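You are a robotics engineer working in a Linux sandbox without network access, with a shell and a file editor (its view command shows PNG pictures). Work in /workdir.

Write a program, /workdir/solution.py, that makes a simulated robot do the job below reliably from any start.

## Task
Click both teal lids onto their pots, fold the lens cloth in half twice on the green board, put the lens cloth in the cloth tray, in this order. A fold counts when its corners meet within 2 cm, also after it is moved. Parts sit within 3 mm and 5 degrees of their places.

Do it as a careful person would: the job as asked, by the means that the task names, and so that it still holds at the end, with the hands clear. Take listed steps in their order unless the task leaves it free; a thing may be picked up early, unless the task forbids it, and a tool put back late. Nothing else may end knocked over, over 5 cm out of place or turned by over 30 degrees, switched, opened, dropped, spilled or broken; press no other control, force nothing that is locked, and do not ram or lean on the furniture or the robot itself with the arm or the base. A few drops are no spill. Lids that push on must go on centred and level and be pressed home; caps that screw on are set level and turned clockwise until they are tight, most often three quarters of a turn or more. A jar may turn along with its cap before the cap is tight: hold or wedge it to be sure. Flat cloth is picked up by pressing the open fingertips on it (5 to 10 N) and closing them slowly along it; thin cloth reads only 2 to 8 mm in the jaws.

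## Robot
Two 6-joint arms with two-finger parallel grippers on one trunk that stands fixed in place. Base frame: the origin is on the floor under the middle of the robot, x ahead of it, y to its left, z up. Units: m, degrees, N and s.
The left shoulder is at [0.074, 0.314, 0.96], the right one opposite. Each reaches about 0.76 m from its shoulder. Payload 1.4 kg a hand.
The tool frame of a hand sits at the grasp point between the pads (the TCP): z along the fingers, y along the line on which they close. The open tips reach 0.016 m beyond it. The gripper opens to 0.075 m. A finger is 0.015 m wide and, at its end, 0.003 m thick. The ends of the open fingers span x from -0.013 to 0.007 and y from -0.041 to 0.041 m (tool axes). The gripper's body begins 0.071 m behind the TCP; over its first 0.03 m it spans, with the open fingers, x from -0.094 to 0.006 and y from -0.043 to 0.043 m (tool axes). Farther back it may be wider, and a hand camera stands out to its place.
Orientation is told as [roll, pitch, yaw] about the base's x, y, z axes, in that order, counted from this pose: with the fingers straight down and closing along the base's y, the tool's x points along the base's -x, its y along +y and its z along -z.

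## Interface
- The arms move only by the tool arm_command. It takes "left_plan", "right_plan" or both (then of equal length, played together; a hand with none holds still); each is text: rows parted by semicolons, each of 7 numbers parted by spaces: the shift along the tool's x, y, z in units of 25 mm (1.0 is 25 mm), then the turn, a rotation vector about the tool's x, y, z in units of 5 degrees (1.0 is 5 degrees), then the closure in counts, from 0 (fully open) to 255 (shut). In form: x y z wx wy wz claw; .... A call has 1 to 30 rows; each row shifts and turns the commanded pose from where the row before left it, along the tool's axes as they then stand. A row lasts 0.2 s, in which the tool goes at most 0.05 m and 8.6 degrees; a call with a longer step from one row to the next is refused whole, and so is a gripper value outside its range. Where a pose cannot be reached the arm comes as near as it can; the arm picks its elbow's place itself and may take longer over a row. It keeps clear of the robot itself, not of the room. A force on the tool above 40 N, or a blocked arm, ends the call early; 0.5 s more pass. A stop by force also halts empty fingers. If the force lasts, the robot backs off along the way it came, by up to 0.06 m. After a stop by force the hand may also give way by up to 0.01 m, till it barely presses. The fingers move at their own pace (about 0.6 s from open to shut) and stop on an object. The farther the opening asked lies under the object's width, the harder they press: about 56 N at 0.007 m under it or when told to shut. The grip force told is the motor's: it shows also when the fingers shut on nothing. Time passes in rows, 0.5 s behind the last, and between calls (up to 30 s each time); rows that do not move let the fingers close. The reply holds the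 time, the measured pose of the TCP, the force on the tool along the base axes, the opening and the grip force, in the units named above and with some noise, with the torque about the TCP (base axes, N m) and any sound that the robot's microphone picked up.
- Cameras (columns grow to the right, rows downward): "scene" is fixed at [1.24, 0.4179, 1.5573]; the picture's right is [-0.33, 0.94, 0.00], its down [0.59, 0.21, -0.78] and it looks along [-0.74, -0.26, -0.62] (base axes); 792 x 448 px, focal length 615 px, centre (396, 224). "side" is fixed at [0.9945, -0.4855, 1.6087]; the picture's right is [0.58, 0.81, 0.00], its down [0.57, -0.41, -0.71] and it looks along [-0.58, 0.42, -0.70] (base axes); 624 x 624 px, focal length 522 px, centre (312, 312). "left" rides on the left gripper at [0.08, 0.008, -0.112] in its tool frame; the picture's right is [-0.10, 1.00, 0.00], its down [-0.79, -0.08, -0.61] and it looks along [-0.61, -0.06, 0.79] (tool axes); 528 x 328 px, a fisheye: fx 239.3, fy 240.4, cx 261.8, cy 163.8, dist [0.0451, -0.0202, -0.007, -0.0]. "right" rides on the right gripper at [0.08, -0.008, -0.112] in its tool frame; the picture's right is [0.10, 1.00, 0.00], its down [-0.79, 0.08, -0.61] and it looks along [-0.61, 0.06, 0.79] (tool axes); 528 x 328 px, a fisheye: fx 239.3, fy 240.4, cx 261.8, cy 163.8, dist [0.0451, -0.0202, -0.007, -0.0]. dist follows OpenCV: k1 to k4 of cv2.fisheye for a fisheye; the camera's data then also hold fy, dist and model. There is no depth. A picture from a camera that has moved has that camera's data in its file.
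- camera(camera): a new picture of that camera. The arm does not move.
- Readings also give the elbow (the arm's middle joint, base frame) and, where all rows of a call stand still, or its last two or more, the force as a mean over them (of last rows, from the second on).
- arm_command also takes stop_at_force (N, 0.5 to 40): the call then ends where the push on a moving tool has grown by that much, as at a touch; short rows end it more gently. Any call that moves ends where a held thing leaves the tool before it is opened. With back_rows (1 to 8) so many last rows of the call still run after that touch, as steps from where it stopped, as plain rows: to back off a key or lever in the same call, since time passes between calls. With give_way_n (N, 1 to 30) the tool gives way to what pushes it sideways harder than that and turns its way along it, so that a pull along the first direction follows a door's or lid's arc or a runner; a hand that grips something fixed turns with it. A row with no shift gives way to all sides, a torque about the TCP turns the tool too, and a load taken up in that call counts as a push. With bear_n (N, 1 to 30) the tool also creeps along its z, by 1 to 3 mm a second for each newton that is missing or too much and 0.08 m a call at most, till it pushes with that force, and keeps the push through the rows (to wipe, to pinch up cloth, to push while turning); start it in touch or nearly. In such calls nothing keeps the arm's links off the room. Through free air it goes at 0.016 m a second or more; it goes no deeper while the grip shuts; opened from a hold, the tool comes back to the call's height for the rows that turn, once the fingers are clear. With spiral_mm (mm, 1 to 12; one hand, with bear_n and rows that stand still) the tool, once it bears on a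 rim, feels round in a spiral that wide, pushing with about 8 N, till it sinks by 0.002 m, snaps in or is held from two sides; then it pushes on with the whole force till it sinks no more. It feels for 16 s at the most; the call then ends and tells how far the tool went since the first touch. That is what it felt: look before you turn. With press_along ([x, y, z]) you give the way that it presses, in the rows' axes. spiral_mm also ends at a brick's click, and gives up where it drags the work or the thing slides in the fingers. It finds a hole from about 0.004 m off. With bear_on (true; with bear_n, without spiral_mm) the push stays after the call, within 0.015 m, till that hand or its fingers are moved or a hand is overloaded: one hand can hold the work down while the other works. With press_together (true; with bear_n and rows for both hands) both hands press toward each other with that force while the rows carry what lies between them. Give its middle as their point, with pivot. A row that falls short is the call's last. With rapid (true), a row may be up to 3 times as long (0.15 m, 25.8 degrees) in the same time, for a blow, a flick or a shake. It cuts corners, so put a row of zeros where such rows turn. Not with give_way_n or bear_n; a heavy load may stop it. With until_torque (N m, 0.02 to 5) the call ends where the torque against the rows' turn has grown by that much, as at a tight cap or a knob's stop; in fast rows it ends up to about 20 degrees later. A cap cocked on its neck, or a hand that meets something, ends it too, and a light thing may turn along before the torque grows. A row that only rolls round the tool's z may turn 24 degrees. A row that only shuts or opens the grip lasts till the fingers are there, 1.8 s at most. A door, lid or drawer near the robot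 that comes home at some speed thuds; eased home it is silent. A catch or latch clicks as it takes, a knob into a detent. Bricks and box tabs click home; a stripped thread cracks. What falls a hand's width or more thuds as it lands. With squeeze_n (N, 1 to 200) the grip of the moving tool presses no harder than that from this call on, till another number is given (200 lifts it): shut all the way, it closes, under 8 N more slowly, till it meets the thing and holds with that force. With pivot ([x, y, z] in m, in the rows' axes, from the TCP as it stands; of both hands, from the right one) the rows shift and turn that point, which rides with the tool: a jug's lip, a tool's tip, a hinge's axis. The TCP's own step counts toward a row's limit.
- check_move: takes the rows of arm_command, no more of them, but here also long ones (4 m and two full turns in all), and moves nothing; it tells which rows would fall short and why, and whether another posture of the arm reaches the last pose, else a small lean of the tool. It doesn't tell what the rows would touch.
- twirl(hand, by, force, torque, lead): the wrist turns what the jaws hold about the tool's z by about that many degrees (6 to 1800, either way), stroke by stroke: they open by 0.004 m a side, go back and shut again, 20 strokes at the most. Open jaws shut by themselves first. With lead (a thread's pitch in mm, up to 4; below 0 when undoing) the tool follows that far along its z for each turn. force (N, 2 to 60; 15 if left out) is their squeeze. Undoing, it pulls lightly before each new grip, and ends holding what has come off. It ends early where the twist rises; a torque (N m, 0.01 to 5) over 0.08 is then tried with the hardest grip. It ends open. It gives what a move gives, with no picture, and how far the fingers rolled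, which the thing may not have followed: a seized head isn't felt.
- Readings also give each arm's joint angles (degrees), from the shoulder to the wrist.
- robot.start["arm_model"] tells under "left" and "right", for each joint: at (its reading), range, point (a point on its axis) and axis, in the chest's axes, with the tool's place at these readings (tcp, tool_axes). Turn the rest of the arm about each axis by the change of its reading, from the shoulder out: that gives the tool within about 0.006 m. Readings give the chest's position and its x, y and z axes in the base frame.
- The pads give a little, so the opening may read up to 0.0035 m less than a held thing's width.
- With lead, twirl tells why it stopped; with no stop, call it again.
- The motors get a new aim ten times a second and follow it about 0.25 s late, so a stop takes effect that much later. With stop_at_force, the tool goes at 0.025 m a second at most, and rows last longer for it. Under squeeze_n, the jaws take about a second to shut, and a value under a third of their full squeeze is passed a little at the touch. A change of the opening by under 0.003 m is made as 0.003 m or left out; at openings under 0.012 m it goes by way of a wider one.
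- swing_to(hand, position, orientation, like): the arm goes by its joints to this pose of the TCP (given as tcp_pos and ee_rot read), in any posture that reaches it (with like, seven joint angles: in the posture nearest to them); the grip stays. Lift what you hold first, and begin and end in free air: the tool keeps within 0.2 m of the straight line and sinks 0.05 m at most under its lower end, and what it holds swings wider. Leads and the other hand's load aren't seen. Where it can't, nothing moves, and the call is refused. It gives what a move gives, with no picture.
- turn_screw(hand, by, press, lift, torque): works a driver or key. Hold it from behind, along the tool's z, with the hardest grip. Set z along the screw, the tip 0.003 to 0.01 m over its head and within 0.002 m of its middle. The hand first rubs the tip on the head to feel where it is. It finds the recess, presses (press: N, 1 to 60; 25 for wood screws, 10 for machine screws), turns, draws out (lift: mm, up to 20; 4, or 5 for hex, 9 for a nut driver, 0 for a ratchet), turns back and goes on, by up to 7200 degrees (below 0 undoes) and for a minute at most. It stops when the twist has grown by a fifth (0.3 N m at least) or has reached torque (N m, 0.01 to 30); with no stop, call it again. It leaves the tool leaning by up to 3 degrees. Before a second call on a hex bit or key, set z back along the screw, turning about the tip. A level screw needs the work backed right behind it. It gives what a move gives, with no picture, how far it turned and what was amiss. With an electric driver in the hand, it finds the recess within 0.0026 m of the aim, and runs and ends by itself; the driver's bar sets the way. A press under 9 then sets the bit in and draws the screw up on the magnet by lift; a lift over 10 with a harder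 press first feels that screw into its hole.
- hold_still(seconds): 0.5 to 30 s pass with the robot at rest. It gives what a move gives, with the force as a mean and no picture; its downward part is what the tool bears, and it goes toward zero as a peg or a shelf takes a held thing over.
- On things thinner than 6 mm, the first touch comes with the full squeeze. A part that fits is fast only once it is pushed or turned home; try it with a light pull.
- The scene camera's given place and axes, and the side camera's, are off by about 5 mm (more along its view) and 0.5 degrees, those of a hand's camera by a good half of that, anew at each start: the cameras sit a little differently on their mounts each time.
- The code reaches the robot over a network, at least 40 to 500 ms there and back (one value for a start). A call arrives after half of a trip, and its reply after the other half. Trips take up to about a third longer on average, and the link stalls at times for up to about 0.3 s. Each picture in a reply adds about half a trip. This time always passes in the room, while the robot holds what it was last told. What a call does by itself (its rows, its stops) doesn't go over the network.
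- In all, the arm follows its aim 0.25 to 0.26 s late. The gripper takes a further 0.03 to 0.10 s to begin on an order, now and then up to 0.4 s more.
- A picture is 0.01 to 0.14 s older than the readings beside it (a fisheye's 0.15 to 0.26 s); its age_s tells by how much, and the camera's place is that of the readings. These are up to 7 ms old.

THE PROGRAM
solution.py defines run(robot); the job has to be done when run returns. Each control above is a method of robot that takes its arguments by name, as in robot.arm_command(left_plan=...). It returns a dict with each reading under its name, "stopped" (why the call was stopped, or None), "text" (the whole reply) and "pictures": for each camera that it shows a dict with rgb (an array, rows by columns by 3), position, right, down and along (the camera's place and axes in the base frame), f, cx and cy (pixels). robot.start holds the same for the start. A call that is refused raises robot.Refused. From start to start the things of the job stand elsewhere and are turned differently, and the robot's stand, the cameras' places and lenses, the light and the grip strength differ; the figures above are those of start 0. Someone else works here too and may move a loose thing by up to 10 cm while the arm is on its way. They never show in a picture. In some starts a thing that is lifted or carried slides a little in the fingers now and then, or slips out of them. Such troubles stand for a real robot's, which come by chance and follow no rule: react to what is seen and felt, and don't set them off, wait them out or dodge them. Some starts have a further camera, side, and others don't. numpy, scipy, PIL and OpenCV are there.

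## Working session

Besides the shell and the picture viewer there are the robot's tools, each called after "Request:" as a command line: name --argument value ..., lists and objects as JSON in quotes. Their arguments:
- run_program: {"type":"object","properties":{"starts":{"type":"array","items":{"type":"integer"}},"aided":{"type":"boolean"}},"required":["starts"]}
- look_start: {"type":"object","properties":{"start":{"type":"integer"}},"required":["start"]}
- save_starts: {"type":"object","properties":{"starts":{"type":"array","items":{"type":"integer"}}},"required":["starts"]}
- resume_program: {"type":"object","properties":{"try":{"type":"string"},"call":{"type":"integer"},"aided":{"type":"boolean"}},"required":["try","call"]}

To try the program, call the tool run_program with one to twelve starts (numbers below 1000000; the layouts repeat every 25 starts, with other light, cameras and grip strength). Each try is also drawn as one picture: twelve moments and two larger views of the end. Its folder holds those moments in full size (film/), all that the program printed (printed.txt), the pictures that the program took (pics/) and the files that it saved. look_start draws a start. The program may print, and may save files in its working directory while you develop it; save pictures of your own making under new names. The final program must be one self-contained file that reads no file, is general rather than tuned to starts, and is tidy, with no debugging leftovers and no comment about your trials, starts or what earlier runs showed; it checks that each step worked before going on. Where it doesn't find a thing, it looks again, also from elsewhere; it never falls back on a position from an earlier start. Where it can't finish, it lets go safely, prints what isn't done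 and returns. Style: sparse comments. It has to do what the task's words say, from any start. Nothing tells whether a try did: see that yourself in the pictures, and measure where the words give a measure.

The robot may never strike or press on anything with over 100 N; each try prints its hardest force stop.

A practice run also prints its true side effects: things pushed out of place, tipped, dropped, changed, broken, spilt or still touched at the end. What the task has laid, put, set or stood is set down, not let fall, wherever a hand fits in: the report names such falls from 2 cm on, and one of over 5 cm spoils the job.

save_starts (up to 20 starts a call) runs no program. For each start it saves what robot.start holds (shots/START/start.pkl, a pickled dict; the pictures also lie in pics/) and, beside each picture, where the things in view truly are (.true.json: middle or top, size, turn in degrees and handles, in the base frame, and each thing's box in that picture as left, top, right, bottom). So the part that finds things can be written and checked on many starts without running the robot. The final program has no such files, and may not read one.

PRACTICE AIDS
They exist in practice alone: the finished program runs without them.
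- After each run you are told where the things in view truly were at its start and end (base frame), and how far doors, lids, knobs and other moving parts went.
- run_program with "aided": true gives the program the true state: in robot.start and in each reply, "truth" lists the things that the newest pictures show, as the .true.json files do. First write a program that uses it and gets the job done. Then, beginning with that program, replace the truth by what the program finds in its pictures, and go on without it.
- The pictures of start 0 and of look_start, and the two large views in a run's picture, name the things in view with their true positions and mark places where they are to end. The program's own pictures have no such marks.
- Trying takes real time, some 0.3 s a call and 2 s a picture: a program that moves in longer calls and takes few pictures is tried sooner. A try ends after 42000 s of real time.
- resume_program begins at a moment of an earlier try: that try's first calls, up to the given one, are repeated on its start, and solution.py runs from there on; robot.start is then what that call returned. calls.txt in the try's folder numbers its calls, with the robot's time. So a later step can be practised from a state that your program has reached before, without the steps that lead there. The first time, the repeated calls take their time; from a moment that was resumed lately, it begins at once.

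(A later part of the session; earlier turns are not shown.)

```bash
cd /workdir/dev; cat src/d_see.py src/f_cloth.py src/dbg.py
```

```text
# ---------------------------------------------------------------- seeing the cloth

SIDE = 0.32
TOP = Plan((0.2, -0.76), (0.86, 0.76), 0.002)


def cloth_map(view, board):
    """Cells of TOP that a picture shows as cloth, and those that it shows as bare board or wood."""
    beyond = board.beyond(TOP.xy)
    image, seen = TOP.draw(view, view.smooth(0.6), board.height(TOP.xy) + 0.002)
    r, g, b = image.transpose(2, 0, 1)
    tint = np.dstack([r - (g + b) / 2, 0.866 * (g - b)]) / (image.max(-1) + 8)[..., None]
    hue, strength = np.degrees(np.arctan2(tint[..., 1], tint[..., 0])), norm(tint)
    warm = seen & (hue > 20) & (hue < 66) & (strength > 0.2)

    def usual(cells, otherwise):
        return np.median(tint[cells], 0) if cells.sum() > 200 else otherwise

    def off(colour, palest, deepest):
        share = np.clip(tint @ colour / (colour @ colour), palest, deepest)
        return norm(tint - share[..., None] * colour)

    wood = usual(warm & (beyond > 0.01) & (strength < np.quantile(strength[warm], 0.97)) & (
        np.abs(board.local(TOP.xy)[..., 0]) < 0.3), 0.38 * toward(36))
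    yellow = usual(opened(warm & (hue > bearing(wood) + 4) & (strength > norm(wood) + 0.1), 2),
                   0.58 * toward(bearing(wood) + 11))
    from_cloth, from_wood = off(yellow, 0.55, 1.4), off(wood, 0.1, 1.7)
    on_board = (hue > 20) & (hue < 72) & (strength > 0.17)
    cloth = seen & np.where(beyond < -0.005, on_board, (from_cloth < from_wood) & (from_cloth < 0.09))
    green = (hue > 80) & (strength > 0.1) & (beyond < 0.005) & (g > 40)
    return cloth, seen & ~cloth & (green | (from_wood < 0.06) & (r > 60) & (strength > 0.12) & (beyond > -0.005))


class Shape:
    """The cloth's outline from above; what any picture shows as bare is left out."""

    def __init__(self, maps):
        cloth, bare = (np.any(parts, 0) for parts in zip(*maps))
        parts = blobs(opened(ndimage.binary_fill_holes(closed(opened(cloth & ~bare, 1), 2)), 2), 0.004 / TOP.cell ** 2)
        if not parts:
            raise Trouble("the cloth could not be found")
        self.mask = parts[0]
        self.area = self.mask.sum() * TOP.cell ** 2
        self.middle = TOP.xy[self.mask].mean(0)
        points = ndimage.gaussian_filter1d(TOP.place(outline(self.mask)), 1.2, axis=0, mode="wrap")[::-1]
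        run = np.r_[0, np.cumsum(norm(np.diff(points, axis=0)))]
        self.rim = np.c_[tuple(np.interp(np.arange(0, run[-1], TOP.cell), run, points[:, k]) for k in (0, 1))]
    def along(self, index, length):
        return self.rim[int(round(index + length / TOP.cell)) % len(self.rim)]

    def tips(self):
        ahead, behind = (unit(np.roll(self.rim, k, 0) - self.rim) for k in (-12, 12))
        convex = ahead[:, 0] * behind[:, 1] > ahead[:, 1] * behind[:, 0]
        sharp = np.where(convex, (ahead * behind).sum(1), -1)
        peaks = (sharp == ndimage.maximum_filter1d(sharp, 21, mode="wrap")) & (sharp > -0.7)
        return [Tip(self.rim, i) for i in np.flatnonzero(peaks)]


def fit_line(points):
    """A point of the line through these points, and its direction from the first to the last."""
    middle = points.mean(0)
    way = np.linalg.svd(points - middle, full_matrices=False)[2][0]
    return middle, way * np.sign(way @ (points[-1] - points[0]))


def meeting(a, b):
    return a[0] + a[1] * ((b[0] - a[0]) @ across(b[1])) / (a[1] @ across(b[1]) + 1e-9)


class Tip:
    """A point of the outline, with the ways its two edges leave it and how far they run straight."""

    def __init__(self, rim, index):
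        self.index = index
        sides = [rim[(index + sense * np.arange(len(rim) // 2)) % len(rim)] for sense in (1, -1)]
        lines = [fit_line(side[4:20]) for side in sides]
        self.ways = [line[1] for line in lines]
        self.angle = np.degrees(np.arccos(np.clip(self.ways[0] @ self.ways[1], -1, 1)))
        self.inward = unit(self.ways[0] + self.ways[1])
        self.place = meeting(*lines) if norm(meeting(*lines) - rim[index]) < 0.01 else rim[index]
        self.runs = [TOP.cell * next((k for k in range(8, len(side)) if np.abs(
            (side[3:k] - side[3]) @ across(unit(side[k] - side[3]))).max() > 0.003 + k * TOP.cell / 40), len(side))
            for side in sides]


class Box(Board):
    """The least rectangle about an outline, with its yaw near the board's."""

    def __init__(self, points, yaw):
        angle = cv2.minAreaRect((points * 1000).astype(np.float32))[2]
        super().__init__((0, 0), yaw + wrap(angle - yaw, 90))
        low, high = self.local(points).min(0), self.local(points).max(0)
        self.centre, self.half = self.place((low + high) / 2), (high - low) / 2


# ---------------------------------------------------------------- handling the cloth

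def leaning(hand, p, yaw, tilt=0.0):
    """Pose with the fingertips at p and about that yaw and tilt, leaning outward no more than reach asks."""
    out = heading(hand, p)
    R = aim(np.clip(wrap(yaw - out), -100, 100), tilt)
    poses = [with_tip_at(p, rot_z(out) @ rot_y(-lean) @ R) for lean in np.r_[0:100:2.5, 0:-40:-2.5]]
    return max(poses, key=lambda pose: min(leeway(hand, *pose), 4))


def touching(p, R):
    """Pose in which the lowest edge of the fingers' ends lies at p."""
    return p - R @ (TIP + vec(min(0.01, -R[2, 0] * 0.07), 0, 0)), R


def level_grip(hand, xy, ridges, turn=0.0, least_tilt=0.0):
    """Place, yaw and tilt for level jaws that pinch up a ridge along one of these bearings and can then turn."""
    out = heading(hand, xy)
    yaws = np.add.outer(ridges, np.arange(-180, 180, 7.5))
    costs = (np.abs(wrap(yaws - np.c_[ridges], 180)) + np.maximum(np.abs(wrap(yaws + turn - out)) - 90, 0)
             + np.abs(wrap(yaws - out)) / 20)
    for yaw in yaws.ravel()[np.argsort(costs.ravel())]:
        for tilt in np.arange(least_tilt, 41, 2.5):
            if all(leeway(hand, *touching(at(xy, z), aim(yaw, tilt))) > 1 for z in (TABLE_Z, BOARD_Z + 0.03)):
                return xy, wrap(yaw), tilt
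    raise Slip("the cloth is out of reach")


class Slip(Trouble):
    """The cloth is not held or does not lie as meant; another try may do better."""


class Cloth:
    """Pinches, carries and lays the cloth. A hand's pull is the bearing along which the cloth leaves it."""

    def __init__(self, arms, board):
        self.arms, self.board = arms, board
        self.held = {}  # For each hand that holds: its yaw less its pull, and the tilt that it keeps.
        self.shape = None

    def see(self):
        self.shape = Shape([cloth_map(self.arms.look(name), self.board) for name in self.arms.fixed])
        return self.shape

    def see_closely(self, hand="left"):
        arms = self.arms
        arms.swing({hand: overhead(arms, hand, at(self.see().middle, BOARD_Z), 0.3)}, rest=2)
        snap(arms, hand)  # DEBUG
        arms.park(hand)
        return self.shape

    def was_moved(self):
        bare = cloth_map(self.arms.look("scene"), self.board)[1] & (self.board.beyond(TOP.xy) < -0.005)
        return (bare & (cv2.erode(self.shape.mask.astype(np.uint8), disc(4)) > 0)).sum() > 80

    def spot(self, x, y, height):
        return at(self.board.place((x, y)), BOARD_Z + height)

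    def holds(self, hand):
        return self.arms.width(hand) > 0.0005

    def check(self, stopped=None):
        if stopped or not all(self.holds(hand) for hand in self.held):
            raise Slip(stopped or "the cloth is not in the fingers")

    def pinch(self, grips, pulls, width=0.04, force=7, keep_tilt=False):
        """grips hold for each hand the place, yaw and tilt of its jaws."""
        arms = self.arms

        def above(rise):
            return {hand: touching(at(xy, self.board.height(xy) + rise), aim(yaw, tilt))
                    for hand, (xy, yaw, tilt) in grips.items()}

        self.check(arms.swing({hand: (*leaning(hand, at(xy, BOARD_Z + 0.09), yaw, tilt), width)
                               for hand, (xy, yaw, tilt) in grips.items()}))
        self.check(arms.move({hand: [pose] for hand, pose in above(0.02).items()}, step=0.03, rest=1))
        if self.was_moved():
            raise Slip("the cloth was moved")
        arms.settle(above(0.016), 0.0015, 2)
        arms.move({hand: [pose] for hand, pose in above(0.003).items()}, step=0.008)
        for rows in (5, 1, 1):
            arms.press({hand: -force * UP for hand in grips}, pace=2)
            if not arms.grip({hand: 0.0 for hand in grips}, rows, squeeze_n=200):
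                break
            print('  closing stopped', [arms.width(h) for h in grips])  # DEBUG
            arms.opening.update({hand: arms.width(hand) for hand in grips})
        for h in grips if VERBOSE else (): print(f'  [{arms.robot.n}] pinch', h, 'yaw', round(grips[h][1]), 'tilt', grips[h][2], 'off', mm(arms.pose(h)[0] - above(0)[h][0]), 'w', arms.width(h))  # DEBUG
        arms.press({hand: 0 for hand in grips}, pace=4, rest=0)
        self.held.update({hand: (yaw - pulls[hand], tilt * keep_tilt) for hand, (_, yaw, tilt) in grips.items()})
        self.check(arms.move({hand: [pose] for hand, pose in above(0.025).items()}, step=0.012, rest=1))

    def pull(self, hand):
        return bearing(self.arms.aimed(hand)[1][:, 1]) - 90 - self.held[hand][0]

    def pose(self, hand, p, pull):
        twist, tilt = self.held[hand]
        return leaning(hand, p, pull + twist, tilt)

    def carry(self, paths, step=0.03, rest=0):
        """paths hold for each hand a list of the fingertips' places and pulls."""
        self.check(self.arms.move({hand: [self.pose(hand, *point) for point in path] for hand, path in paths.items()},
                                  step=step, rest=rest))

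    def taut(self, path, span):
        """Paths that keep both hands span apart; path lists their middle and the bearing from right to left."""
        return {hand: [(p + sense * at(toward(way), 0) * span / 2, way + 90 + 90 * sense) for p, way in path]
                for hand, sense in (("left", 1), ("right", -1))}

    def let_go(self, *hands, back=(0, 0), width=0.03):
        """Open, draw the fingers back and up out of the cloth, and park."""
        arms = self.arms
        arms.grip({hand: width for hand in hands}, 3)
        arms.move({hand: [self.pose(hand, arms.tip(hand) + at(back, rise), self.pull(hand)) for rise in (0.015, 0.08)]
                   for hand in hands}, step=0.025)
        for hand in hands:
            del self.held[hand]
        arms.park(*hands)

    def line(self):
        """The hands' middle, the bearing from the right to the left one, and their distance."""
        left, right = self.arms.tip("left"), self.arms.tip("right")
        return (left + right) / 2, bearing(left - right), norm(left - right)

    def lay(self, length, end, stretch=0.008, side=0.0):
        """Lift the cloth taut between the hands and trail it toward the robot, so that they end at that depth."""
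        (middle, way, span), yaw = self.line(), self.board.yaw + 90
        height = length + 0.03
        far = min(end + 1.3 * height, 0.17)
        self.carry(self.taut([(middle + 0.25 * length * UP, way), (middle + 0.75 * length * UP, way + 0.3 * wrap(yaw - way)),
                              (self.spot((far + end) / 2, side, height + 0.01), yaw), (self.spot(far, side, height), yaw)],
                             span + stretch), rest=3)
        self.carry(self.taut([(self.spot(far + (end - far) * t, side, height + (0.01 - height) * t), yaw)
                              for t in (0.25, 0.5, 0.75, 1)], span + stretch), rest=1)

    # ------------------------------------------------------------ spreading

    def pinch_corner(self, hand, tip, pull, later):
        """A ridge along one of its edges leaves a corner smooth."""
        grip = level_grip(hand, tip.place + 0.035 * tip.inward, [bearing(way) for way in tip.ways], later - pull)
        self.pinch({hand: grip}, {hand: pull})

    def pinch_edge(self, shape):
        """The right hand takes an edge a little way from a corner, so that the cloth will hang askew."""
        tip = min(shape.tips(), key=lambda tip: norm(tip.place) + max(abs(tip.angle - 90) - 12, 0) / 100)
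        side = int(np.argmax(tip.runs))
        sense, length = 1 - 2 * side, np.clip(tip.runs[side] - 0.01, 0.08, 0.1)
        way = unit(shape.along(tip.index, sense * length) - tip.place)
        pull = bearing(way) + sense * 50
        if VERBOSE: print('  corner', mm(tip.place), round(tip.angle), mm(tip.runs), 'side', side, 'pull', round(pull))  # DEBUG
        grip = level_grip("right", tip.place + length * way + 0.027 * sense * across(way), [pull], 90 - pull)
        self.pinch({"right": grip}, {"right": pull})

    def trail(self):
        """Hang the cloth from the right hand and draw it over the board; returns the corner that trails."""
        arms, depth, way = self.arms, -0.08, self.board.yaw + 90
        for _ in range(3):
            here, pull, start = arms.tip("right"), self.pull("right"), self.spot(depth, 0.13, 0.41)
            self.carry({"right": [(at(here + (start - here) * t, z), pull)
                                  for t, z in ((0, 0.88), (0.15, 1.05), (0.4, 1.17))]})
            self.check(arms.swing({"right": self.pose("right", start, way)}, rest=3))
            self.carry({"right": [(self.spot(depth, y, z), way) for y, z in (
                (0.13, 0.37), (0.08, 0.33), (-0.02, 0.27), (-0.1, 0.19), (-0.18, 0.11), (-0.26, 0.04))]}, rest=1)
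            hand = arms.tip("right")[:2]
            tip = max(self.see().tips(), key=lambda tip: (tip.place - hand) @ toward(way))
            note(self, 'trail')  # DEBUG
            x = self.board.local(tip.place)[0]
            if VERBOSE: print('  tail', mm(tip.place), round(tip.angle), mm(tip.runs), 'from hand', mm(norm(tip.place - hand)), 'x', mm(x))  # DEBUG
            if x > -0.16 and norm(tip.place - BASE["left"][:2]) < 0.62:
                return tip
            depth = np.clip(depth - 0.7 * (x + 0.08), -0.15, 0)
        raise Slip("no corner came within reach")

    def spread(self):
        self.pinch_edge(self.see())
        tip = self.trail()
        self.pinch_corner("left", tip, bearing(self.arms.tip("right")[:2] - tip.place), -90)
        self.lay(0.24, -0.17, 0.012)
        self.let_go("right")
        hand = self.arms.tip("left")[:2]
        tip = max(self.see().tips(), key=lambda tip: self.board.local(tip.place)[0])
        note(self, 'triangle')  # DEBUG
        if VERBOSE: print('  apex', mm(tip.place), round(tip.angle), mm(tip.runs), 'from hand', mm(norm(tip.place - hand)))  # DEBUG
        self.pinch_corner("right", tip, bearing(hand - tip.place), 90)
        self.lay(0.29, -0.18)
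        self.let_go(*HANDS)
        note(self, 'flat')  # DEBUG

    # ------------------------------------------------------------ folding

    def far_corners(self, shape):
        """The far left and far right corners."""
        tips = shape.tips()
        return [max(tips, key=lambda tip: self.board.local(tip.place) @ (1, sense)) for sense in (1, -1)]

    def halve(self):
        """Hang the flat cloth from the middles of its sides and lay it down doubled."""
        shape, middles = self.see(), {}
        for hand, tip, sense in zip(HANDS, self.far_corners(shape), (1, -1)):
            rim = [shape.along(tip.index, sense * length) for length in np.arange(0.1, 0.3, TOP.cell)]
            middles[hand] = min(rim, key=lambda p: abs(norm(p - tip.place) - SIDE / 2 + 0.002))
            print('  far corner', mm(tip.place), round(tip.angle), mm(tip.runs), end=' ')  # DEBUG
        way = unit(middles["left"] - middles["right"])
        print('across', mm(norm(middles["left"] - middles["right"])))  # DEBUG
        line = bearing(way)
        self.pinch({hand: level_grip(hand, middles[hand] - sense * 0.023 * way, [line], self.board.yaw + 90 - line)
                    for hand, sense in (("left", 1), ("right", -1))}, {"left": line + 180, "right": line}, 0.045)
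        self.lay(0.14, np.clip(0.375 - self.board.centre[0], -0.15, -0.06))
        self.let_go(*HANDS, back=-0.04 * toward(self.board.yaw), width=0.018)
        note(self, 'half')  # DEBUG

    def quarter(self, box):
        """Hang the doubled cloth from the middles of its long edges and lay it down toward the left."""
        out, way = toward(box.yaw), toward(box.yaw + 90)
        # The pinched edge stands stiff, so that the crease forms ahead of the fingers.
        self.pinch({"left": (box.place((0.008 - box.half[0], -0.031)), box.yaw - 45, 38),
                    "right": (box.place((box.half[0] - 0.012, -0.027)), box.yaw + 88, 38)},
                   {"left": box.yaw, "right": box.yaw + 180}, 0.052, 12, keep_tilt=True)
        middle, line, span = self.line()
        self.held = {hand: (twist + box.yaw - line - 180, tilt) for hand, (twist, tilt) in self.held.items()}
        end = np.clip(0.02 - self.board.centre[1], -0.02, 0.12) - self.board.local(middle)[1]

        def along(path):
            return self.taut([(at(middle[:2] + y * way, BOARD_Z + z), line) for y, z in path], span + 0.01)

        self.carry(along([(0, 0.1), (-0.02, 0.21), (end - 0.24, 0.2)]), rest=3)
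        self.carry(along([(end - 0.24 * (1 - t), 0.2 - 0.188 * t) for t in (0.25, 0.5, 0.75, 1)]), rest=1)
        self.let_go(*HANDS)
        note(self, 'quarter')  # DEBUG

VERBOSE=1

import json as _json, pickle as _pickle, os as _os
class Spy:
    """Development only: logs calls and keeps the truth."""
    def __init__(s,robot):
        s.r=robot; s.start=robot.start; s.Refused=robot.Refused; s.n=0; s.f=open('log.jsonl','w'); s.truth={}; s.keep(robot.start); s.t=0; s.npic=0
    def keep(s,r):
        new={}
        for t in r.get('truth') or []:
            if 'centre' in t: new.setdefault(t['name'],[]).append(t)
        s.truth.update(new)
    def __getattr__(s,name):
        def f(**k):
            r=getattr(s.r,name)(**k); s.n+=1; s.keep(r); s.t=r.get('time',s.t)
            d={a:b for a,b in r.items() if a not in('pictures','text','truth')}; d['n']=s.n; d['call']=name
            d['args']={a:(b if not a.endswith('_plan') else b.count(';')+1) for a,b in k.items()}
            d['truth']=[t for n in('lens cloth','teal lid','lens pad holder','green board','cloth tray') for t in s.truth.get(n,[])]
            s.f.write(_json.dumps(d,default=lambda o:np.asarray(o).tolist())+'\n'); s.f.flush()
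            return r
        return f
def mm(v): return np.round(np.asarray(v)*1000).astype(int).tolist()
def cloth_truth(spy): return spy.truth['lens cloth'][0]
def say_cloth(spy,t=''):
    c=cloth_truth(spy); print(f'[{spy.n}]',t,'corners',mm(c['own_corners']),'open',c['lies_open'],'top',c['top_z'])
def say_hand(arms,h,t=''):
    r=arms.reply; print(f'[{arms.robot.n}]',t,h,'tip',mm(arms.tip(h)),'F',r.get(h+'_mean force',r[h+'_force']),'w',r[h+'_width'],r[h+'_finger_force'],r['stopped'] or '')
_shots=[]
def snap(arms,*cams):
    for c in cams or arms.fixed:
        v=arms.look(c); _shots.append((arms.robot.n,c,v))
    _pickle.dump([(n,c,dict(v.__dict__)) for n,c,v in _shots],open('snaps.pkl','wb'))
def save_cal(arms,board,key):
    _os.makedirs('/workdir/dev/cal',exist_ok=True)
    _pickle.dump(({h:(m.errors,m.mount) for h,m in arms.models.items()},arms.fixed_poses,board.centre,board.yaw),open(f'/workdir/dev/cal/{key}.pkl','wb'))
def run_key(): return _os.path.basename(_os.getcwd()).split('start')[1].split('_')[0]
def load_cal(robot):
    st=dict(robot.start); sh=_pickle.load(open(f'/workdir/shots/{run_key()}/start.pkl','rb'))
    keep=robot.start; robot.start=sh; arms=Arms(robot); robot.start=keep
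    if 'left_tcp_pos' not in keep: keep=robot.hold_still(seconds=0.5)
    arms.reply=keep; arms.asked={h:arms.reading(h) for h in HANDS}; arms.opening={h:(0.0 if keep[h+'_finger_force']>3 else min(FULL_WIDTH,arms.width(h))) for h in HANDS}
    m,arms.fixed_poses,c,y=_pickle.load(open(f'/workdir/dev/cal/{run_key()}.pkl','rb'))
    for h in HANDS: arms.models[h].errors,arms.models[h].mount=m[h]
    return arms,Board(c,y)
Spy.lids=lambda s:[(mm(l['centre']),l['tilt']) for l in s.truth.get('teal lid',[])]
def note(cl,t,*cams):
    a=cl.arms; snap(a,*(cams or ['scene'])); c=cloth_truth(a.robot); P=np.array(c['own_corners']); x=''
    if t=='half':
        k=np.argsort(P[:,1]); x=f'pairs {mm(P[k[2]]-P[k[3]])} {mm(P[k[0]]-P[k[1]])}'
    if t in('quarter','tray'): x=f'GAP {mm(norm(P[:,None]-P[None]).max())} rel {mm(P[:,:2]-P[:,:2].mean(0))}'
    print(f'[{a.robot.n}] t{round(a.robot.t)}',t,x or mm(cl.board.local(P)),'open',c['lies_open'],'top',mm(c['top_z']-BOARD_Z),*[f'{h[0]}:w{a.width(h)}' for h in cl.held])
def begin(robot):
    spy=Spy(robot)
    if _os.path.exists(f'/workdir/dev/cal/{run_key()}.pkl'):
        arms,board=load_cal(spy)
        if spy.start.get('time',1)==0: arms.park(*HANDS)
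    else:
        arms=Arms(spy); board=rough_board(arms.look('scene')); arms.park(*HANDS); board,ok=calibrate(arms,board); print('calibrated',ok); save_cal(arms,board,run_key())
    return arms,board
```

```bash
cd /workdir/dev; cat e_q.py; cat x b; cat z.py
```

```text
#!/bin/bash
cd /workdir/dev; printf 'def run(robot):\n    arms,board=begin(robot); cl=Cloth(arms,board); %s\n' "$1" > src/e_p.py; ./b e_q.py e_p.py
#!/bin/bash
cd /workdir/dev; ./build.sh a_geo.py b_robot.py c_lids.py d_see.py f_cloth.py dbg.py "$@"
exec(open('dl.py').read())
# z.py run[,run] cols size width [cams]: pictures cropped about the cloth, with its true corners
cols=int(sys.argv[2]); S=int(sys.argv[3]); W=float(sys.argv[4]); ims=[]; sel=sys.argv[5].split(',') if len(sys.argv)>5 else None
for pre in sys.argv[1].split(','):
  for run in sorted(os.path.basename(g) for g in glob.glob(f'/workdir/runs/{pre}*')):
    L={d['n']:d for d in map(json.loads,open(f'../runs/{run}/log.jsonl'))}; sn=snaps(run)
    for n,cam,v in sn[-int(os.environ.get('LAST',0)):]:
        if sel and cam not in sel and str(n) not in sel: continue
        T=[t for t in L[n]['truth'] if t['name']=='lens cloth']
        c=np.array(T[0]['centre'])+vec(0,0,.01); u=v.pixel(c); k=S/(W*v.focal[0]/norm(c-v.p))
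        if cam in HANDS: u=v.pixel(v.tool[0]+v.tool[1]@TIP); k=S/float(os.environ.get("PX",400))
        o=vec(S/2,S*.42); im=cv2.warpAffine(v.rgb,np.c_[k*np.eye(2),o-k*u],(S,int(S*.8)),flags=cv2.INTER_CUBIC)
        for j,p in enumerate(T[0]['own_corners']): w=tuple(np.round((v.pixel(p)-u)*k+o).astype(int).tolist()); cv2.circle(im,w,3,(255,0,0),1); cv2.putText(im,str(j),w,0,.45,(255,0,0),1)
        ims.append(label(im,f'{run} {n} {cam}'))
grid(ims,min(cols,len(ims)),'s1.png')cat: e_q.py: No such file or directory
```

```bash
cd /workdir/dev; cat src/e_q.py; cat src/c_lids.py
```

```text
def true_box(cl):
    snap(cl.arms,'scene'); c=np.array(cloth_truth(cl.arms.robot)['own_corners'])[:,:2]; k=np.argsort(c[:,1]); r,l=c[k[:2]].mean(0),c[k[2:]].mean(0); w=unit(l-r); o=-across(w)
    b=Board((l+r)/2-o*.079,bearing(o)); return b
def edge_near(cl,h,point,out,reach=.04):
    cloth,bare=cloth_map(cl.arms.look(h),cl.board); d=TOP.xy[opened(cloth,1)&(cv2.dilate(opened(bare,1).astype(np.uint8),disc(1))>0)]-point
    off=d@toward(out); off=off[(np.abs(d@across(toward(out)))<reach)&(np.abs(off)<.025)]
    return np.median(off)+.001 if len(off)>5 else 0.
def seen_box(cl):
    S=cl.see(); b=Box(S.rim,cl.board.yaw); print('box',mm(2*b.half),'at',mm(cl.board.local(b.centre)),'yaw',round(b.yaw-cl.board.yaw,1),'fill',round(S.area/4/b.half.prod(),2)); return b
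def ask(cl,G,w=.04):
    arms=cl.arms; plans={}
    for h,gs in G.items():
        p,R=arms.asked[h]; rows=[]
        for g in gs:
            P,Q=arms.models[h].read(*g[:2]); rows.append(' '.join(f'{v:.4f}' for v in np.r_[R.T@(P-p)/.025,np.degrees(rot_log(R.T@Q))/5])+f' {round(255*(1-(g[2] if len(g)>2 else w)/FULL_WIDTH))}'); p,R=P,Q
        plans[h+'_plan']=';'.join(rows)
    return arms.robot.check_move(**plans)
def shut(arms,hands,force=7):
    for rows in(5,1,1):
        arms.press({h:-force*UP for h in hands},pace=2)
        if not arms.grip({h:0. for h in hands},rows,squeeze_n=200): break
    arms.press({h:0 for h in hands},pace=4,rest=0)
    for h in hands: arms.asked[h]=arms.reading(h)
def saddle(cl,b,P,end=.13,H=.18,pull=.004,tilts=(38,22),low=.01):
    arms=cl.arms; X=at(toward(b.yaw),0); Y=at(toward(b.yaw+90),0); R={h:aim(b.yaw,t) for h,t in zip(HANDS,tilts)}; far=end-1.3*H
    def V(pts,**k): return arms.move({h:[touching(at(P[h],BOARD_Z)+y*Y+z*UP+s*X*pull/2,R[h]) for y,z in pts] for h,s in(('left',-1),('right',1))},**{'step':.03,**k})
    V([(0,.04)],step=.015,rest=1); snap(arms,'scene'); V([(0,.11),(-.02,.19),(far,H+.01),(far,H)],rest=3); snap(arms,'scene','side')
    for ts in((.25,.5),(.75,1)): V([(far+(end-far)*t,H+(low-H)*t) for t in ts],rest=1); snap(arms,'scene')
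    note(cl,'quarter','side'); arms.grip({h:.018 for h in HANDS},3); V([(end+.04,.025),(end+.04,.09)],step=.025); arms.park(*HANDS); note(cl,'quarter','scene','side'); seen_box(cl)

def toe(arms,h):
    p,R=arms.pose(h); return p+R@(TIP+vec(.01,0,0))
def edge_from(cl,h,out,pics=True):
    arms=cl.arms; v=arms.look(h); pics and _shots.append((arms.robot.n,h,v)); O=at(toward(out),0); A=at(toward(out+90),0); t=np.arange(-.025,.035,.00025)
    level=hues(v.smooth(.6))[0]; P=toe(arms,h)+np.arange(-.01,.0101,.002)[:,None,None]*A+t[:,None]*O; g=v.sample(level,v.pixel(P))
    lo,hi=np.median(g[:,:12]),np.median(g[:,-12:]); return np.median(t[np.cumsum(g-(lo+hi)/2,1).argmin(1)])
def land(cl,h,p,R,force=3):
    arms=cl.arms; ab=lambda r:touching(p+r*UP,R)
    arms.go(h,ab(.008),step=.012); arms.settle({h:ab(.007)},.0008,3); arms.go(h,ab(0),step=.005); arms.press({h:-force*UP}); return toe(arms,h)
def rise(cl,h,r=.009):
    arms=cl.arms; arms.press({h:0},pace=4,rest=0); arms.asked[h]=arms.reading(h); p,R=arms.pose(h); arms.go(h,(p+r*UP,R),step=.01)
def under(cl,b,strip=.007,inset=.003,tilt=22,w=.04,off=0):
    arms=cl.arms; h='right'; R=aim(b.yaw,tilt); X=at(toward(b.yaw),0); E=at(b.place((.079,off)),BOARD_Z+.004); z=np.zeros(3)
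    arms.swing({h:(*touching(E-.012*X+.09*UP,R),w)}); arms.go(h,touching(E-.012*X+.02*UP,R)); T=land(cl,h,E-.012*X,R); e0=edge_from(cl,h,b.yaw); print('top',mm(T-E),'edge',mm(e0),end=' '); sent=0
    for _ in range(8):
        arms.send({h:[(arms.asked[h][1].T@(-X*.0025),z,w)]*2}); sent+=.005; moved=(T-toe(arms,h))@X
        if moved<.003: continue
        e=edge_from(cl,h,b.yaw); print((mm(moved),mm(e)),end='')
        if e-e0>strip-.003: break
    G=toe(arms,h)+X*(e+.003-inset)-.002*UP; arms.send({h:[(arms.asked[h][1].T@(X*(sent-moved)*.4),z,w)]*2}); rise(cl,h)
    T=land(cl,h,G,R); print(' strip',mm(T-G),'edge',mm(edge_from(cl,h,b.yaw)),end=' '); shut(arms,[h]); print(f'[{arms.robot.n}] shut',mm(toe(arms,h)-G),arms.width(h)); snap(arms,h)
    return toe(arms,h)
def centre(cl,b,inset=.004,tilt=38,w=.04,off=0,yaw=0):
    arms=cl.arms; h='left'; R=aim(b.yaw+yaw,tilt); X=at(toward(b.yaw),0); Y=at(toward(b.yaw+90),0); E=at(b.place((-.079,off)),BOARD_Z+.004)
    arms.swing({h:(*touching(E+.07*UP+.1*Y,R),w)}); arms.go(h,touching(E+.008*X+.025*UP,R)); T=land(cl,h,E+.008*X,R); e=edge_from(cl,h,b.yaw+180); print('crease',mm(T-E),mm(e),end=' ')
    if abs(e-inset)>.002: rise(cl,h); T=land(cl,h,T-X*(e-inset),R); print(mm(edge_from(cl,h,b.yaw+180)),end=' ')
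    shut(arms,[h]); print(f'[{arms.robot.n}] shut',mm(toe(arms,h)-T),arms.width(h)); snap(arms,h)
    return toe(arms,h)
def corners(cl,t,b=None):
    c=np.array(cloth_truth(cl.arms.robot)['own_corners']); print(t,mm(c-c.mean(0)),'z',mm(c[:,2].mean()-BOARD_Z))
def tent(cl,b,P,end=(.03,.1),H=.2,tilt=22,turn=0,way=90,low=.012,run=.26,pics=1):
    arms=cl.arms; h='right'; D=at(toward(b.yaw+turn+way),0); G=cl.spot(*end,0); P=at(P,BOARD_Z); L=lambda p,t=turn:leaning(h,p,b.yaw+t,tilt)
    arms.go(h,L(P+.04*UP,0),step=.015,rest=1); snap(arms,'scene'); X=at(toward(b.yaw),0)
    arms.go(h,L(P+.11*UP-.02*X,0),L(P+.21*UP-.05*X,0),L(G-run*D+(H+.01)*UP),L(G-run*D+H*UP),step=.03,rest=3); snap(arms,'scene','side'); corners(cl,'hang')
    for ts in((.25,.5),(.75,1)): arms.go(h,*[L(G-run*(1-t)*D+UP*(H+(low-H)*t)) for t in ts],step=.03,rest=1); snap(arms,'scene')
    note(cl,'quarter'); arms.grip({h:.018},3); arms.go(h,L(G+.03*D+.025*UP),L(G+.03*D+.09*UP),step=.025); arms.park(h); note(cl,'quarter','scene','side'); seen_box(cl)
def edge_line(cl,h,out,pics=True,drop=0):
    arms=cl.arms; v=arms.look(h); pics and _shots.append((arms.robot.n,h,v)); O=at(toward(out),0); A=at(toward(out+90),0); t=np.arange(-.02,.035,.00025); s=np.r_[-.06:-.034:.004,-.012:.0121:.004,.036:.061:.004]
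    level=hues(v.smooth(.6))[0]; g=v.sample(level,v.pixel(toe(arms,h)-drop*UP+s[:,None,None]*A+t[:,None]*O))
    lo,hi=np.median(g[:,:12]),np.median(g[:,-12:]); e=t[np.cumsum(g-(lo+hi)/2,1).argmin(1)]; k=np.median([(e[j]-e[i])/(s[j]-s[i]) for i in range(len(s)) for j in range(i+3,len(s))])
    return np.median((e-k*s)[np.abs(s)<.02]),-np.degrees(k)
def stair(cl,b,drag=.01,x=-.02,tilt=22,w=.06):
    arms=cl.arms; h='right'; R=aim(b.yaw,tilt); X=at(toward(b.yaw),0); E=at(b.place((x,0)),BOARD_Z+.005); z=np.zeros(3)
    arms.swing({h:(*touching(E+.09*UP,R),w)}); arms.go(h,touching(E+.02*UP,R)); T=land(cl,h,E,R); sent=moved=0
    for _ in range(8):
        s=np.clip(drag-moved,.002,.005); arms.send({h:[(arms.asked[h][1].T@(-X*s/2),z,w)]*2}); sent+=s; moved=(T-toe(arms,h))@X
        if moved>drag-.001: break
    arms.send({h:[(arms.asked[h][1].T@(X*(sent-moved)*.4),z,w)]*2}); rise(cl,h,.015); snap(arms,'scene'); print('dragged',mm(moved),end=' '); corners(cl,'')
def strip(cl,b,inset=.0035,tilt=22,w=.04,off=0):
    arms=cl.arms; h='right'; yaw=b.yaw; X=at(toward(yaw),0); G=at(b.place((.079-.008,off)),BOARD_Z+.005); arms.go(h,(*touching(G+.012*UP,aim(yaw,tilt)),w))
    for i in range(4):
        T=land(cl,h,G,aim(yaw,tilt)); e,k=edge_line(cl,h,yaw,drop=0 if i else .0015); print(f'e{e*1000:.1f} k{k:.1f} z{mm(T[2]-BOARD_Z)}',end=' ')
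        if i and abs(e-inset)<.0012 and abs(k)<2.5: break
        rise(cl,h,.007); G=T+X*(e-inset); yaw+=k
    shut(arms,[h]); print(f'[{arms.robot.n}] shut',mm(toe(arms,h)-T),arms.width(h)); snap(arms,h); corners(cl,'held'); return toe(arms,h)
def at_crease(cl,b,h='right',inset=.004,tilt=10,w=.045,off=0,force=8):
    arms=cl.arms; R=aim(b.yaw,tilt); X=at(toward(b.yaw),0); E=at(b.place((-.079,off)),BOARD_Z+.005)
    arms.swing({h:(*touching(E+.09*UP,R),w)}); arms.go(h,touching(E+.012*X+.025*UP,R)); T=land(cl,h,E+.012*X,R); e,k=edge_line(cl,h,b.yaw+180); print('crease',mm(T-E),mm(e),round(k),end=' ')
    if abs(e-inset)>.004: rise(cl,h,.012); T=land(cl,h,T-X*(e-inset)*.7,R); print(mm(edge_line(cl,h,b.yaw+180)[0]),end=' ')
    shut(arms,[h],force); print(f'[{arms.robot.n}] shut',mm(toe(arms,h)-T),arms.width(h)); snap(arms,h,'side'); corners(cl,'held'); return toe(arms,h)
def tent_c(cl,b,P,h='right',end=(-.1,.1),H=.2,tilt=10,pitch=0,low=.012,run=.26,back=0):
    arms=cl.arms; D=at(toward(b.yaw+90),0); G=cl.spot(*end,0); P=at(P,BOARD_Z); L=lambda p,t=pitch:leaning(h,p,b.yaw,tilt+t); X=at(toward(b.yaw),0)
    arms.go(h,L(P+.05*UP-back*X,0),step=.015,rest=1); snap(arms,'scene'); arms.go(h,L(P+.11*UP+(.02-back)*X,0),step=.02,rest=1); snap(arms,'scene')
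    arms.go(h,L(P+.21*UP+(.04-back)*X),step=.025,rest=2); snap(arms,'scene'); arms.go(h,L(G-run*D+(H+.01)*UP),L(G-run*D+H*UP),step=.03,rest=3); snap(arms,'scene','side'); corners(cl,'hang')
    for ts in((.25,.5),(.75,1)): arms.go(h,*[L(G-run*(1-t)*D+UP*(H+(low-H)*t)) for t in ts],step=.03,rest=1); snap(arms,'scene')
    note(cl,'quarter'); arms.grip({h:.018},3); arms.go(h,L(G+.03*D+.025*UP),L(G+.03*D+.09*UP),step=.025); arms.park(h); note(cl,'quarter','scene','side'); seen_box(cl)
def diamond(cl,b,P,h='right',end=(-.05,.13),H=.245,tilt=30,pitch=45,low=.012,run=.31,pull=0,shake=0,pics=1):
    arms=cl.arms; D=at(toward(b.yaw+90),0); G=cl.spot(*end,0); P=at(P,BOARD_Z); L=lambda p,t=pitch:leaning(h,p,b.yaw,tilt-t); X=at(toward(b.yaw),0); S=lambda *c:pics and snap(arms,*c)
    up=lambda z:L(P+z*UP+X*(1-pull)*(.16-np.sqrt(.16**2-min(z,.113)**2)),pitch/45*np.degrees(np.arcsin(min(z,.113)/.16)))
    arms.go(h,up(.03),up(.07),up(.11),step=.015,rest=1); S('scene'); arms.go(h,up(.16),step=.02,rest=1); S('scene')
    arms.go(h,up(H+.01),step=.025,rest=3); S('scene','side'); corners(cl,'up'); top=G-run*D+H*UP
    arms.go(h,L(top+.01*UP),*[L(top+UP*z) for z in(.05,.01)*shake],L(top),step=.03,rest=3); snap(arms,'scene','side'); corners(cl,'hang')
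    for ts in((.25,.5),(.75,1)): arms.go(h,*[L(G-run*(1-t)*D+UP*(H+(low-H)*t)) for t in ts],step=.03,rest=1); S('scene')
    arms.grip({h:.018},3); arms.go(h,L(G+.03*D+.025*UP),L(G+.03*D+.09*UP),step=.025); arms.park(h); note(cl,'quarter','scene','side'); seen_box(cl)


# ---------------------------------------------------------------- finding lids, pots and the tray

LID_RADIUS, LID_HEIGHT = 0.026, 0.013
POT_RADIUS, POT_Z, POT_GAP = 0.0222, 0.798, 0.080
LOOSE_Z, HOME_Z = TABLE_Z + LID_HEIGHT, 0.803
LEFT_SIDE = Plan((0.25, -0.2), (0.78, 0.6), 0.002)


class Tray(Board):
    half = vec(0.115, 0.115)
    floor, rim = 0.754, 0.770


def stencil(plan, reach):
    size = int(reach / plan.cell)
    return (np.indices((2 * size + 1,) * 2)[::-1].transpose(1, 2, 0) - size) * plan.cell


def mean_under(image, weights):
    return cv2.filter2D(np.asarray(image, np.float32), -1, weights / np.abs(weights).sum(),
                        borderType=cv2.BORDER_CONSTANT)


def find_tray(view):
    """The square that is grey within and wood without."""
    image, seen = BENCH.draw(view, view.smooth(), 0.76)
    grey, offsets = np.clip(hues(image)[1], -0.35, 0.0) * seen, stencil(BENCH, 0.2)
    best, tray = 0.12, None
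    for yaw in range(-45, 45, 3):
        beyond = Tray((0, 0), yaw).beyond(offsets)
        bands = [((low < beyond) & (beyond < high)) * 1.0 for low, high in ((-0.025, 0), (0, 0.02))]
        shares = [mean_under(seen, band) for band in bands]
        inner, outer = (mean_under(grey, band) / (share + 0.05) for band, share in zip(bands, shares))
        score = (inner - outer) * (np.minimum(*shares) > 0.5) * (inner > -0.15) * (BENCH.xy[..., 1] > 0.15)
        if score.max() > best:
            best, tray = score.max(), Tray(BENCH.xy.reshape(-1, 2)[score.argmax()], yaw)
    return tray


def round_tops(view, z, radius, coloured):
    """Middles of the plain round tops of that size and colour at height z, the clearest first."""
    image, seen = LEFT_SIDE.draw(view, view.smooth(), z)
    offsets = stencil(LEFT_SIDE, radius + 0.006)
    ring = np.exp(-((norm(offsets) - radius) / LEFT_SIDE.cell) ** 2)
    core = (norm(offsets) < radius - 0.005) * 1.0
    gx, gy = (cv2.Sobel(np.log(image + 6), -1, *order) / 8 * seen[..., None] for order in ((1, 0), (0, 1)))
    xx, xy, yy = ((a * b).sum(-1) for a, b in ((gx, gx), (gx, gy), (gy, gy)))
    energy = xx + yy + 0.003
    nx, ny = unit(offsets).transpose(2, 0, 1)
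    edges = mean_under((xx - yy) / energy, ring * (nx * nx - ny * ny)) + mean_under(2 * xy / energy, ring * nx * ny)
    score = (edges * 2 / np.pi - mean_under(1 - 0.003 / energy, core)) * seen * coloured(*hues(mean_under(image, core)))
    tops = (score == ndimage.maximum_filter(score, 19)) & (score > 0.34)
    return list(LEFT_SIDE.xy[tops][np.argsort(-score[tops])])


def lids_in(view, z=LOOSE_Z):
    return round_tops(view, z, LID_RADIUS, lambda a, b: a > 0.15)


def pots_in(view):
    return round_tops(view, POT_Z, POT_RADIUS, lambda a, b: (np.abs(a) < 0.17) & (b > -0.22))


def fit_round(view, top, axes, radius, height, spread):
    """Fit a short cylinder's rims to edges; returns its top's middle, its axes and the share of rim found.

    spread tells how far it may lie from the guess along its three axes (m) and about its first two (radians).
    """
    image = view.smooth(0.6)
    outward = np.c_[toward(np.arange(0, 360, 4)).T, np.zeros(90)]
    facing = outward[outward[:, :2] @ unit((axes.T @ (view.p - top))[:2]) > (0.4 if height else 1)]
    own = np.r_[radius * outward, radius * facing - height * UP]
    ahead = own + 0.001 * np.cross(UP, np.r_[outward, facing])

    def pose(x):
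        return top + axes @ (x[:3] * spread[:3]), axes @ rot_exp(np.r_[x[3:] * spread[3:], 0])

    def pixels(x, points=own):
        p, R = pose(x)
        return view.pixel(p + points @ R.T)

    x = np.zeros(5)
    for reach in (6, 4, 2.5, 2):
        guess, steps = pixels(x), np.arange(-reach, reach + 0.01, 0.25)
        normal = unit(pixels(x, ahead) - guess)[:, ::-1] * vec(-1, 1)
        lines, half = guess[:, None] + steps[:, None] * normal[:, None], 0.5 * normal[:, None]
        slope = norm(np.stack([view.sample(image[..., k], lines + half) - view.sample(image[..., k], lines - half)
                               for k in range(3)], -1))
        nearest = steps[(slope * np.exp(-0.5 * (steps / reach) ** 2)).argmax(1)]
        slope *= np.abs(steps - nearest[:, None]) < 0.8
        offset = steps[slope.argmax(1)]
        found = (np.abs(offset) < reach - 0.1) & (slope.max(1) > 3) & view.inside(guess)

        def misses(x):
            return (((pixels(x) - guess) * normal).sum(1) - offset) * found

        x = least_squares(lambda x: np.r_[reach / 4 * np.arctan(4 * misses(x) / reach), 0.7 * x], x).x
    return (*pose(x), np.mean(found & (np.abs(misses(x)) < 0.8)))


def close_up(view, near, z, lid):
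    """Top of the lid or bare pot that a hand's picture shows nearest to where it was thought to be."""
    size = (LID_RADIUS, LID_HEIGHT) if lid else (POT_RADIUS, 0)
    for xy in sorted(lids_in(view, z) if lid else pots_in(view), key=lambda xy: norm(xy - near)):
        top, _, share = fit_round(view, at(xy, z), np.eye(3), *size, vec(0.008, 0.008, 0.005, 0.01, 0.01))
        print('   close_up', lid, mm(top), round(share, 2))  # DEBUG
        if share > 0.6 and abs(top[2] - z) < 0.016 and norm(xy - near) < 0.15:
            return top if lid else view.on_level(view.pixel(top), z)
    return None


def views(arms, hand, places):
    """Pictures from the fixed cameras with the hand out of their way, then from the hand over these places."""
    arms.park(hand)
    for name in arms.fixed:
        yield arms.look(name)
    for xy in places:
        arms.swing({hand: overhead(arms, hand, at(xy, TABLE_Z), 0.32)}, rest=2)
        yield arms.look(hand)


def overhead(arms, hand, target, height):
    """A pose in reach from which the hand's camera sees target from as straight above as it can."""
    shift, turn = arms.models[hand].camera_mount()
    now, clear = inverse(hand, *arms.aimed(hand))[0], unit(vec(0, -0.38, 1))
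    own = np.c_[vec(1, 0, 0), np.cross(clear, vec(1, 0, 0)), clear]
    for back in np.arange(0, 0.5, 0.03):
        eye = target + at(-back * toward(heading(hand, target)), height)
        along, poses = unit(target - eye), []
        for yaw in range(-180, 180, 15):
            right = unit(np.cross(at(toward(yaw), 0), along))
            R = np.c_[right, np.cross(along, right), along] @ own.T @ turn.T
            if leeway(hand, eye - R @ shift, R) > 2:
                poses.append((eye - R @ shift, R))
        if poses:
            return min(poses, key=lambda pose: np.abs(inverse(hand, *pose)[0] - now).max())
    raise Trouble("a place to be looked at is out of reach")


LEFT_PLACES = [(0.47, 0.2), (0.42, 0.35), (0.45, 0.05), (0.6, 0.25), (0.47, 0.5)]


def search(arms, hand, places, finder, what):
    for view in views(arms, hand, places):
        found = finder(view)
        if found is not None:
            return found
    raise Trouble(what + " could not be found")


# ---------------------------------------------------------------- putting the lids on

class Lids:
    """Takes each lid with the left hand, leaning as far as its pot's distance asks, and presses it home."""

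    hand = "left"
    OPEN = 0.068

    def __init__(self, arms, board):
        self.arms, self.board = arms, board
        self.home, self.taken_from = [], None

    def run(self):
        for _ in range(8):
            pot, lid, others = self.survey()
            tilt = next((t for t in range(20, 38, 2) if self.reaches(pot, t, 2)), 38)
            held = self.take(at(lid, self.board.height(lid) + LID_HEIGHT), tilt, others)
            if held and self.put_on(held, pot, tilt) and len(self.home) == 2:
                return
        raise Trouble("a lid would not go onto its pot")

    def reaches(self, pot, tilt, margin):
        R = aim(heading(self.hand, pot), tilt)
        return all(leeway(self.hand, *self.over(at(pot, z), R)) > margin for z in (HOME_Z, HOME_Z + 0.075))

    def survey(self):
        """The farthest bare pot, a loose lid, and the other things near them."""
        pots = lids = []
        for view in views(self.arms, self.hand, LEFT_PLACES):
            bare, tops = pots_in(view), lids_in(view, HOME_Z)
            pairs = [(abs(norm(a - b) - POT_GAP), a, b) for a in bare for b in (tops if self.home else bare)]
            off, a, b = min(pairs, key=lambda pair: pair[0], default=(1, None, None))
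            if off < 0.008:
                pots = [a, b] if self.home else sorted([a, b], key=lambda p: -norm(p - BASE[self.hand][:2]))
                self.home = [b] * len(self.home)
            if pots:
                lids = lids or [xy for xy in lids_in(view) if all(
                    norm(view.on_level(view.pixel(at(xy, LOOSE_Z)), HOME_Z)[:2] - p) > 0.03 for p in self.home)]
            if lids:
                return pots[0], lids[0], pots + lids[1:]
        raise Trouble("a lid or its pot could not be found")

    @staticmethod
    def over(top, R):
        """Pose of the hand about a lid with that top, the fingers' ends just above its lower rim."""
        sunk = 0.005 * -R[2, 2] + 0.008 * abs(R[2, 0])
        return top + UP * (max(sunk - 0.0045, 0) - LID_HEIGHT / 2) - R @ vec(-0.001, 0, 0.011), R

    def free_aim(self, top, tilt, others):
        """Axes in reach that keep the fingers and the camera off the neighbours."""
        def merit(twist):
            p, R = self.over(top, aim(heading(self.hand, top) + twist, tilt))
            gaps = [0.012]
            for part, size in (((0, 0.04, 0.01), 0.006), ((0, -0.04, 0.01), 0.006), ((0.08, 0, -0.112), 0.04)):
                point = p + R @ part
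                if point[2] - size < HOME_Z:
                    gaps += [norm(point[:2] - xy) - LID_RADIUS - size for xy in others]
                if point[2] - size < BOARD_Z and self.board.beyond(top) > 0:
                    gaps.append(self.board.beyond(point) - size)
            reach = min(leeway(self.hand, p + UP * rise, R) for rise in (0, 0.08))
            return min(reach, 1) + 1000 * min(gaps) - abs(twist) / 40

        return aim(heading(self.hand, top) + max(range(-90, 91, 15), key=merit), tilt)

    def take(self, top, tilt, others):
        """Grip a lid; returns its top's middle and its axes in the tool frame."""
        arms, hand = self.arms, self.hand
        for _ in range(3):
            R = self.free_aim(top, tilt, others)
            arms.swing({hand: (*self.over(top + 0.08 * UP, R), self.OPEN)}, rest=2)
            seen = close_up(arms.look(hand), top[:2], top[2], lid=True)
            if seen is None:
                return None
            moved, top = norm(seen - top) > 0.02, seen
            if moved:
                continue
            arms.go(hand, self.over(top + 0.02 * UP, R), step=0.03, rest=1)
            seen = close_up(arms.look(hand), top[:2], top[2], lid=True)
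            if seen is not None and norm(seen - top) < 0.01:
                break
            arms.go(hand, self.over(top + 0.08 * UP, R))
        else:
            return None
        top = self.taken_from = seen
        arms.settle({hand: self.over(top + 0.015 * UP, R)}, 0.002, 1)
        arms.go(hand, self.over(top, R), step=0.01, rest=1)
        p, Q = arms.pose(hand)
        say_hand(arms, hand, 'at lid'); print('   off', mm(p - self.over(top, R)[0]))  # DEBUG
        arms.grip({hand: 0.0}, squeeze_n=38)
        arms.go(hand, self.over(top + 0.03 * UP, R), self.over(at(top, 0.865), R), step=0.025, rest=1)
        if self.holding():
            return Q.T @ (top - p) * vec(1, 0, 1), Q.T @ rot_z(bearing(Q[:, 1]) - 90)
        arms.grip({hand: self.OPEN})
        return None

    def holding(self):
        return 0.044 < self.arms.width(self.hand) < 0.056

    def in_hand(self, view, held):
        """Where the lid sits in the fingers now; it may have slid."""
        p, R = view.tool
        fits = []
        for shift in ((0, 0, 0), (4, 0, 0), (-4, 0, 0), (0, 0, 4), (0, 0, -4), (9, 0, 0), (-9, 0, 0)):
            fits.append(fit_round(view, p + R @ (held[0] + held[1] @ shift / 1000), R @ held[1], LID_RADIUS,
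                                  LID_HEIGHT, vec(0.003, 0.003, 0.003, 0.01, 0.1)))
            if fits[-1][2] > 0.7:
                break
        top, axes, share = max(fits, key=lambda fit: fit[2])
        print('   in hand', mm(held[0]), mm(R.T @ (top - p)), np.round(np.degrees(rot_log((R @ held[1]).T @ axes)), 1), round(share, 2), len(fits))  # DEBUG
        return (R.T @ (top - p), R.T @ axes) if share > 0.5 else held

    def put_on(self, held, pot, tilt):
        arms, hand = self.arms, self.hand
        target = at(pot, POT_Z)

        def holding_at(rise):
            R = rot_z(heading(hand, target)) @ held[1].T
            return target + UP * (HOME_Z - POT_Z + rise) - R @ held[0], R

        for _ in range(5):
            arms.go(hand, holding_at(0.075), step=0.03, rest=2)
            if not self.holding():
                break
            view = arms.look(hand)
            held, seen = self.in_hand(view, held), close_up(view, target[:2], POT_Z, lid=False)
            if seen is None:
                target[:2] = self.find_pot_again(target)
                continue
            moved, target = norm(seen[:2] - target[:2]) > 0.015, seen
            if not self.reaches(target, tilt, -5):
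                break
            if moved:
                continue
            arms.go(hand, holding_at(0.016), step=0.025, rest=1)
            arms.settle({hand: holding_at(0.014)}, 0.0007)
            arms.heard = ""
            arms.go(hand, holding_at(0), step=0.005)
            arms.press({hand: -4 * UP})
            p, R = arms.pose(hand)
            gap = (p + R @ held[0])[2] - holding_at(0)[0][2] - (holding_at(0)[1] @ held[0])[2]
            say_hand(arms, hand, 'set'); print('   gap', mm(gap), mm(p - holding_at(0)[0]), arms.robot.lids())  # DEBUG
            if gap < 0.0045 and self.holding():
                self.press_home((12, 19))
                arms.grip({hand: self.OPEN - 0.004})
                arms.go(hand, holding_at(0.07), step=0.025, rest=2)
                return self.check(target, tilt)
            arms.press({hand: 0})
        self.put_down(held)
        return False

    def find_pot_again(self, target):
        for name in self.arms.fixed:
            for xy in pots_in(self.arms.look(name)):
                if norm(xy - target[:2]) < 0.15:
                    return xy
        return target[:2] - 0.03 * toward(heading(self.hand, target))

    def press_home(self, forces):
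        """Press in steps till the lid snaps; leaning a little with the fingers spares the soft wrist."""
        arms, hand = self.arms, self.hand
        along = unit(-UP + np.clip(-arms.pose(hand)[1][:, 0][2] - 0.18, 0, 0.2) * at(toward(heading(hand, arms.tip(hand))), 0))
        for force in forces:
            stopped = arms.press({hand: force * along}, pace=2, rest=2)
            say_hand(arms, hand, f'press {force} {arms.heard}')  # DEBUG
            if stopped or "snap" in arms.heard:
                break
        arms.press({hand: 0}, pace=4)

    def check(self, target, tilt):
        """After a click the lid has to be seen on its pot; without one it is pressed again from above."""
        arms, hand = self.arms, self.hand
        top = close_up(arms.look(hand), target[:2], HOME_Z, lid=True)
        if top is None or norm(top[:2] - target[:2]) > 0.02:
            return False
        if "snap" not in arms.heard:
            R = aim(heading(hand, top), tilt)
            arms.go(hand, (*with_tip_at(top + 0.03 * UP, R), 0.02), with_tip_at(top + 0.006 * UP, R), step=0.015)
            arms.settle({hand: with_tip_at(top + 0.006 * UP, R)}, 0.002, 1)
            self.press_home((19, 25, 31, 37))
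            arms.go(hand, with_tip_at(top + 0.06 * UP, R))
            if "snap" not in arms.heard:
                print("A lid was pressed as hard as is safe, but no click was heard.")
        self.home.append(target[:2])
        return True

    def put_down(self, held):
        """Set a lid that would not go on back where it lay."""
        arms, hand = self.arms, self.hand
        if self.holding():
            top = self.taken_from
            R = rot_z(heading(hand, top)) @ held[1].T
            arms.go(hand, (at(top, 0.87) - R @ held[0], R), (top - R @ held[0], R), step=0.025, rest=1)
        arms.grip({hand: self.OPEN})
        p, R = arms.aimed(hand)
        arms.go(hand, (at(p, 0.87), R))
```

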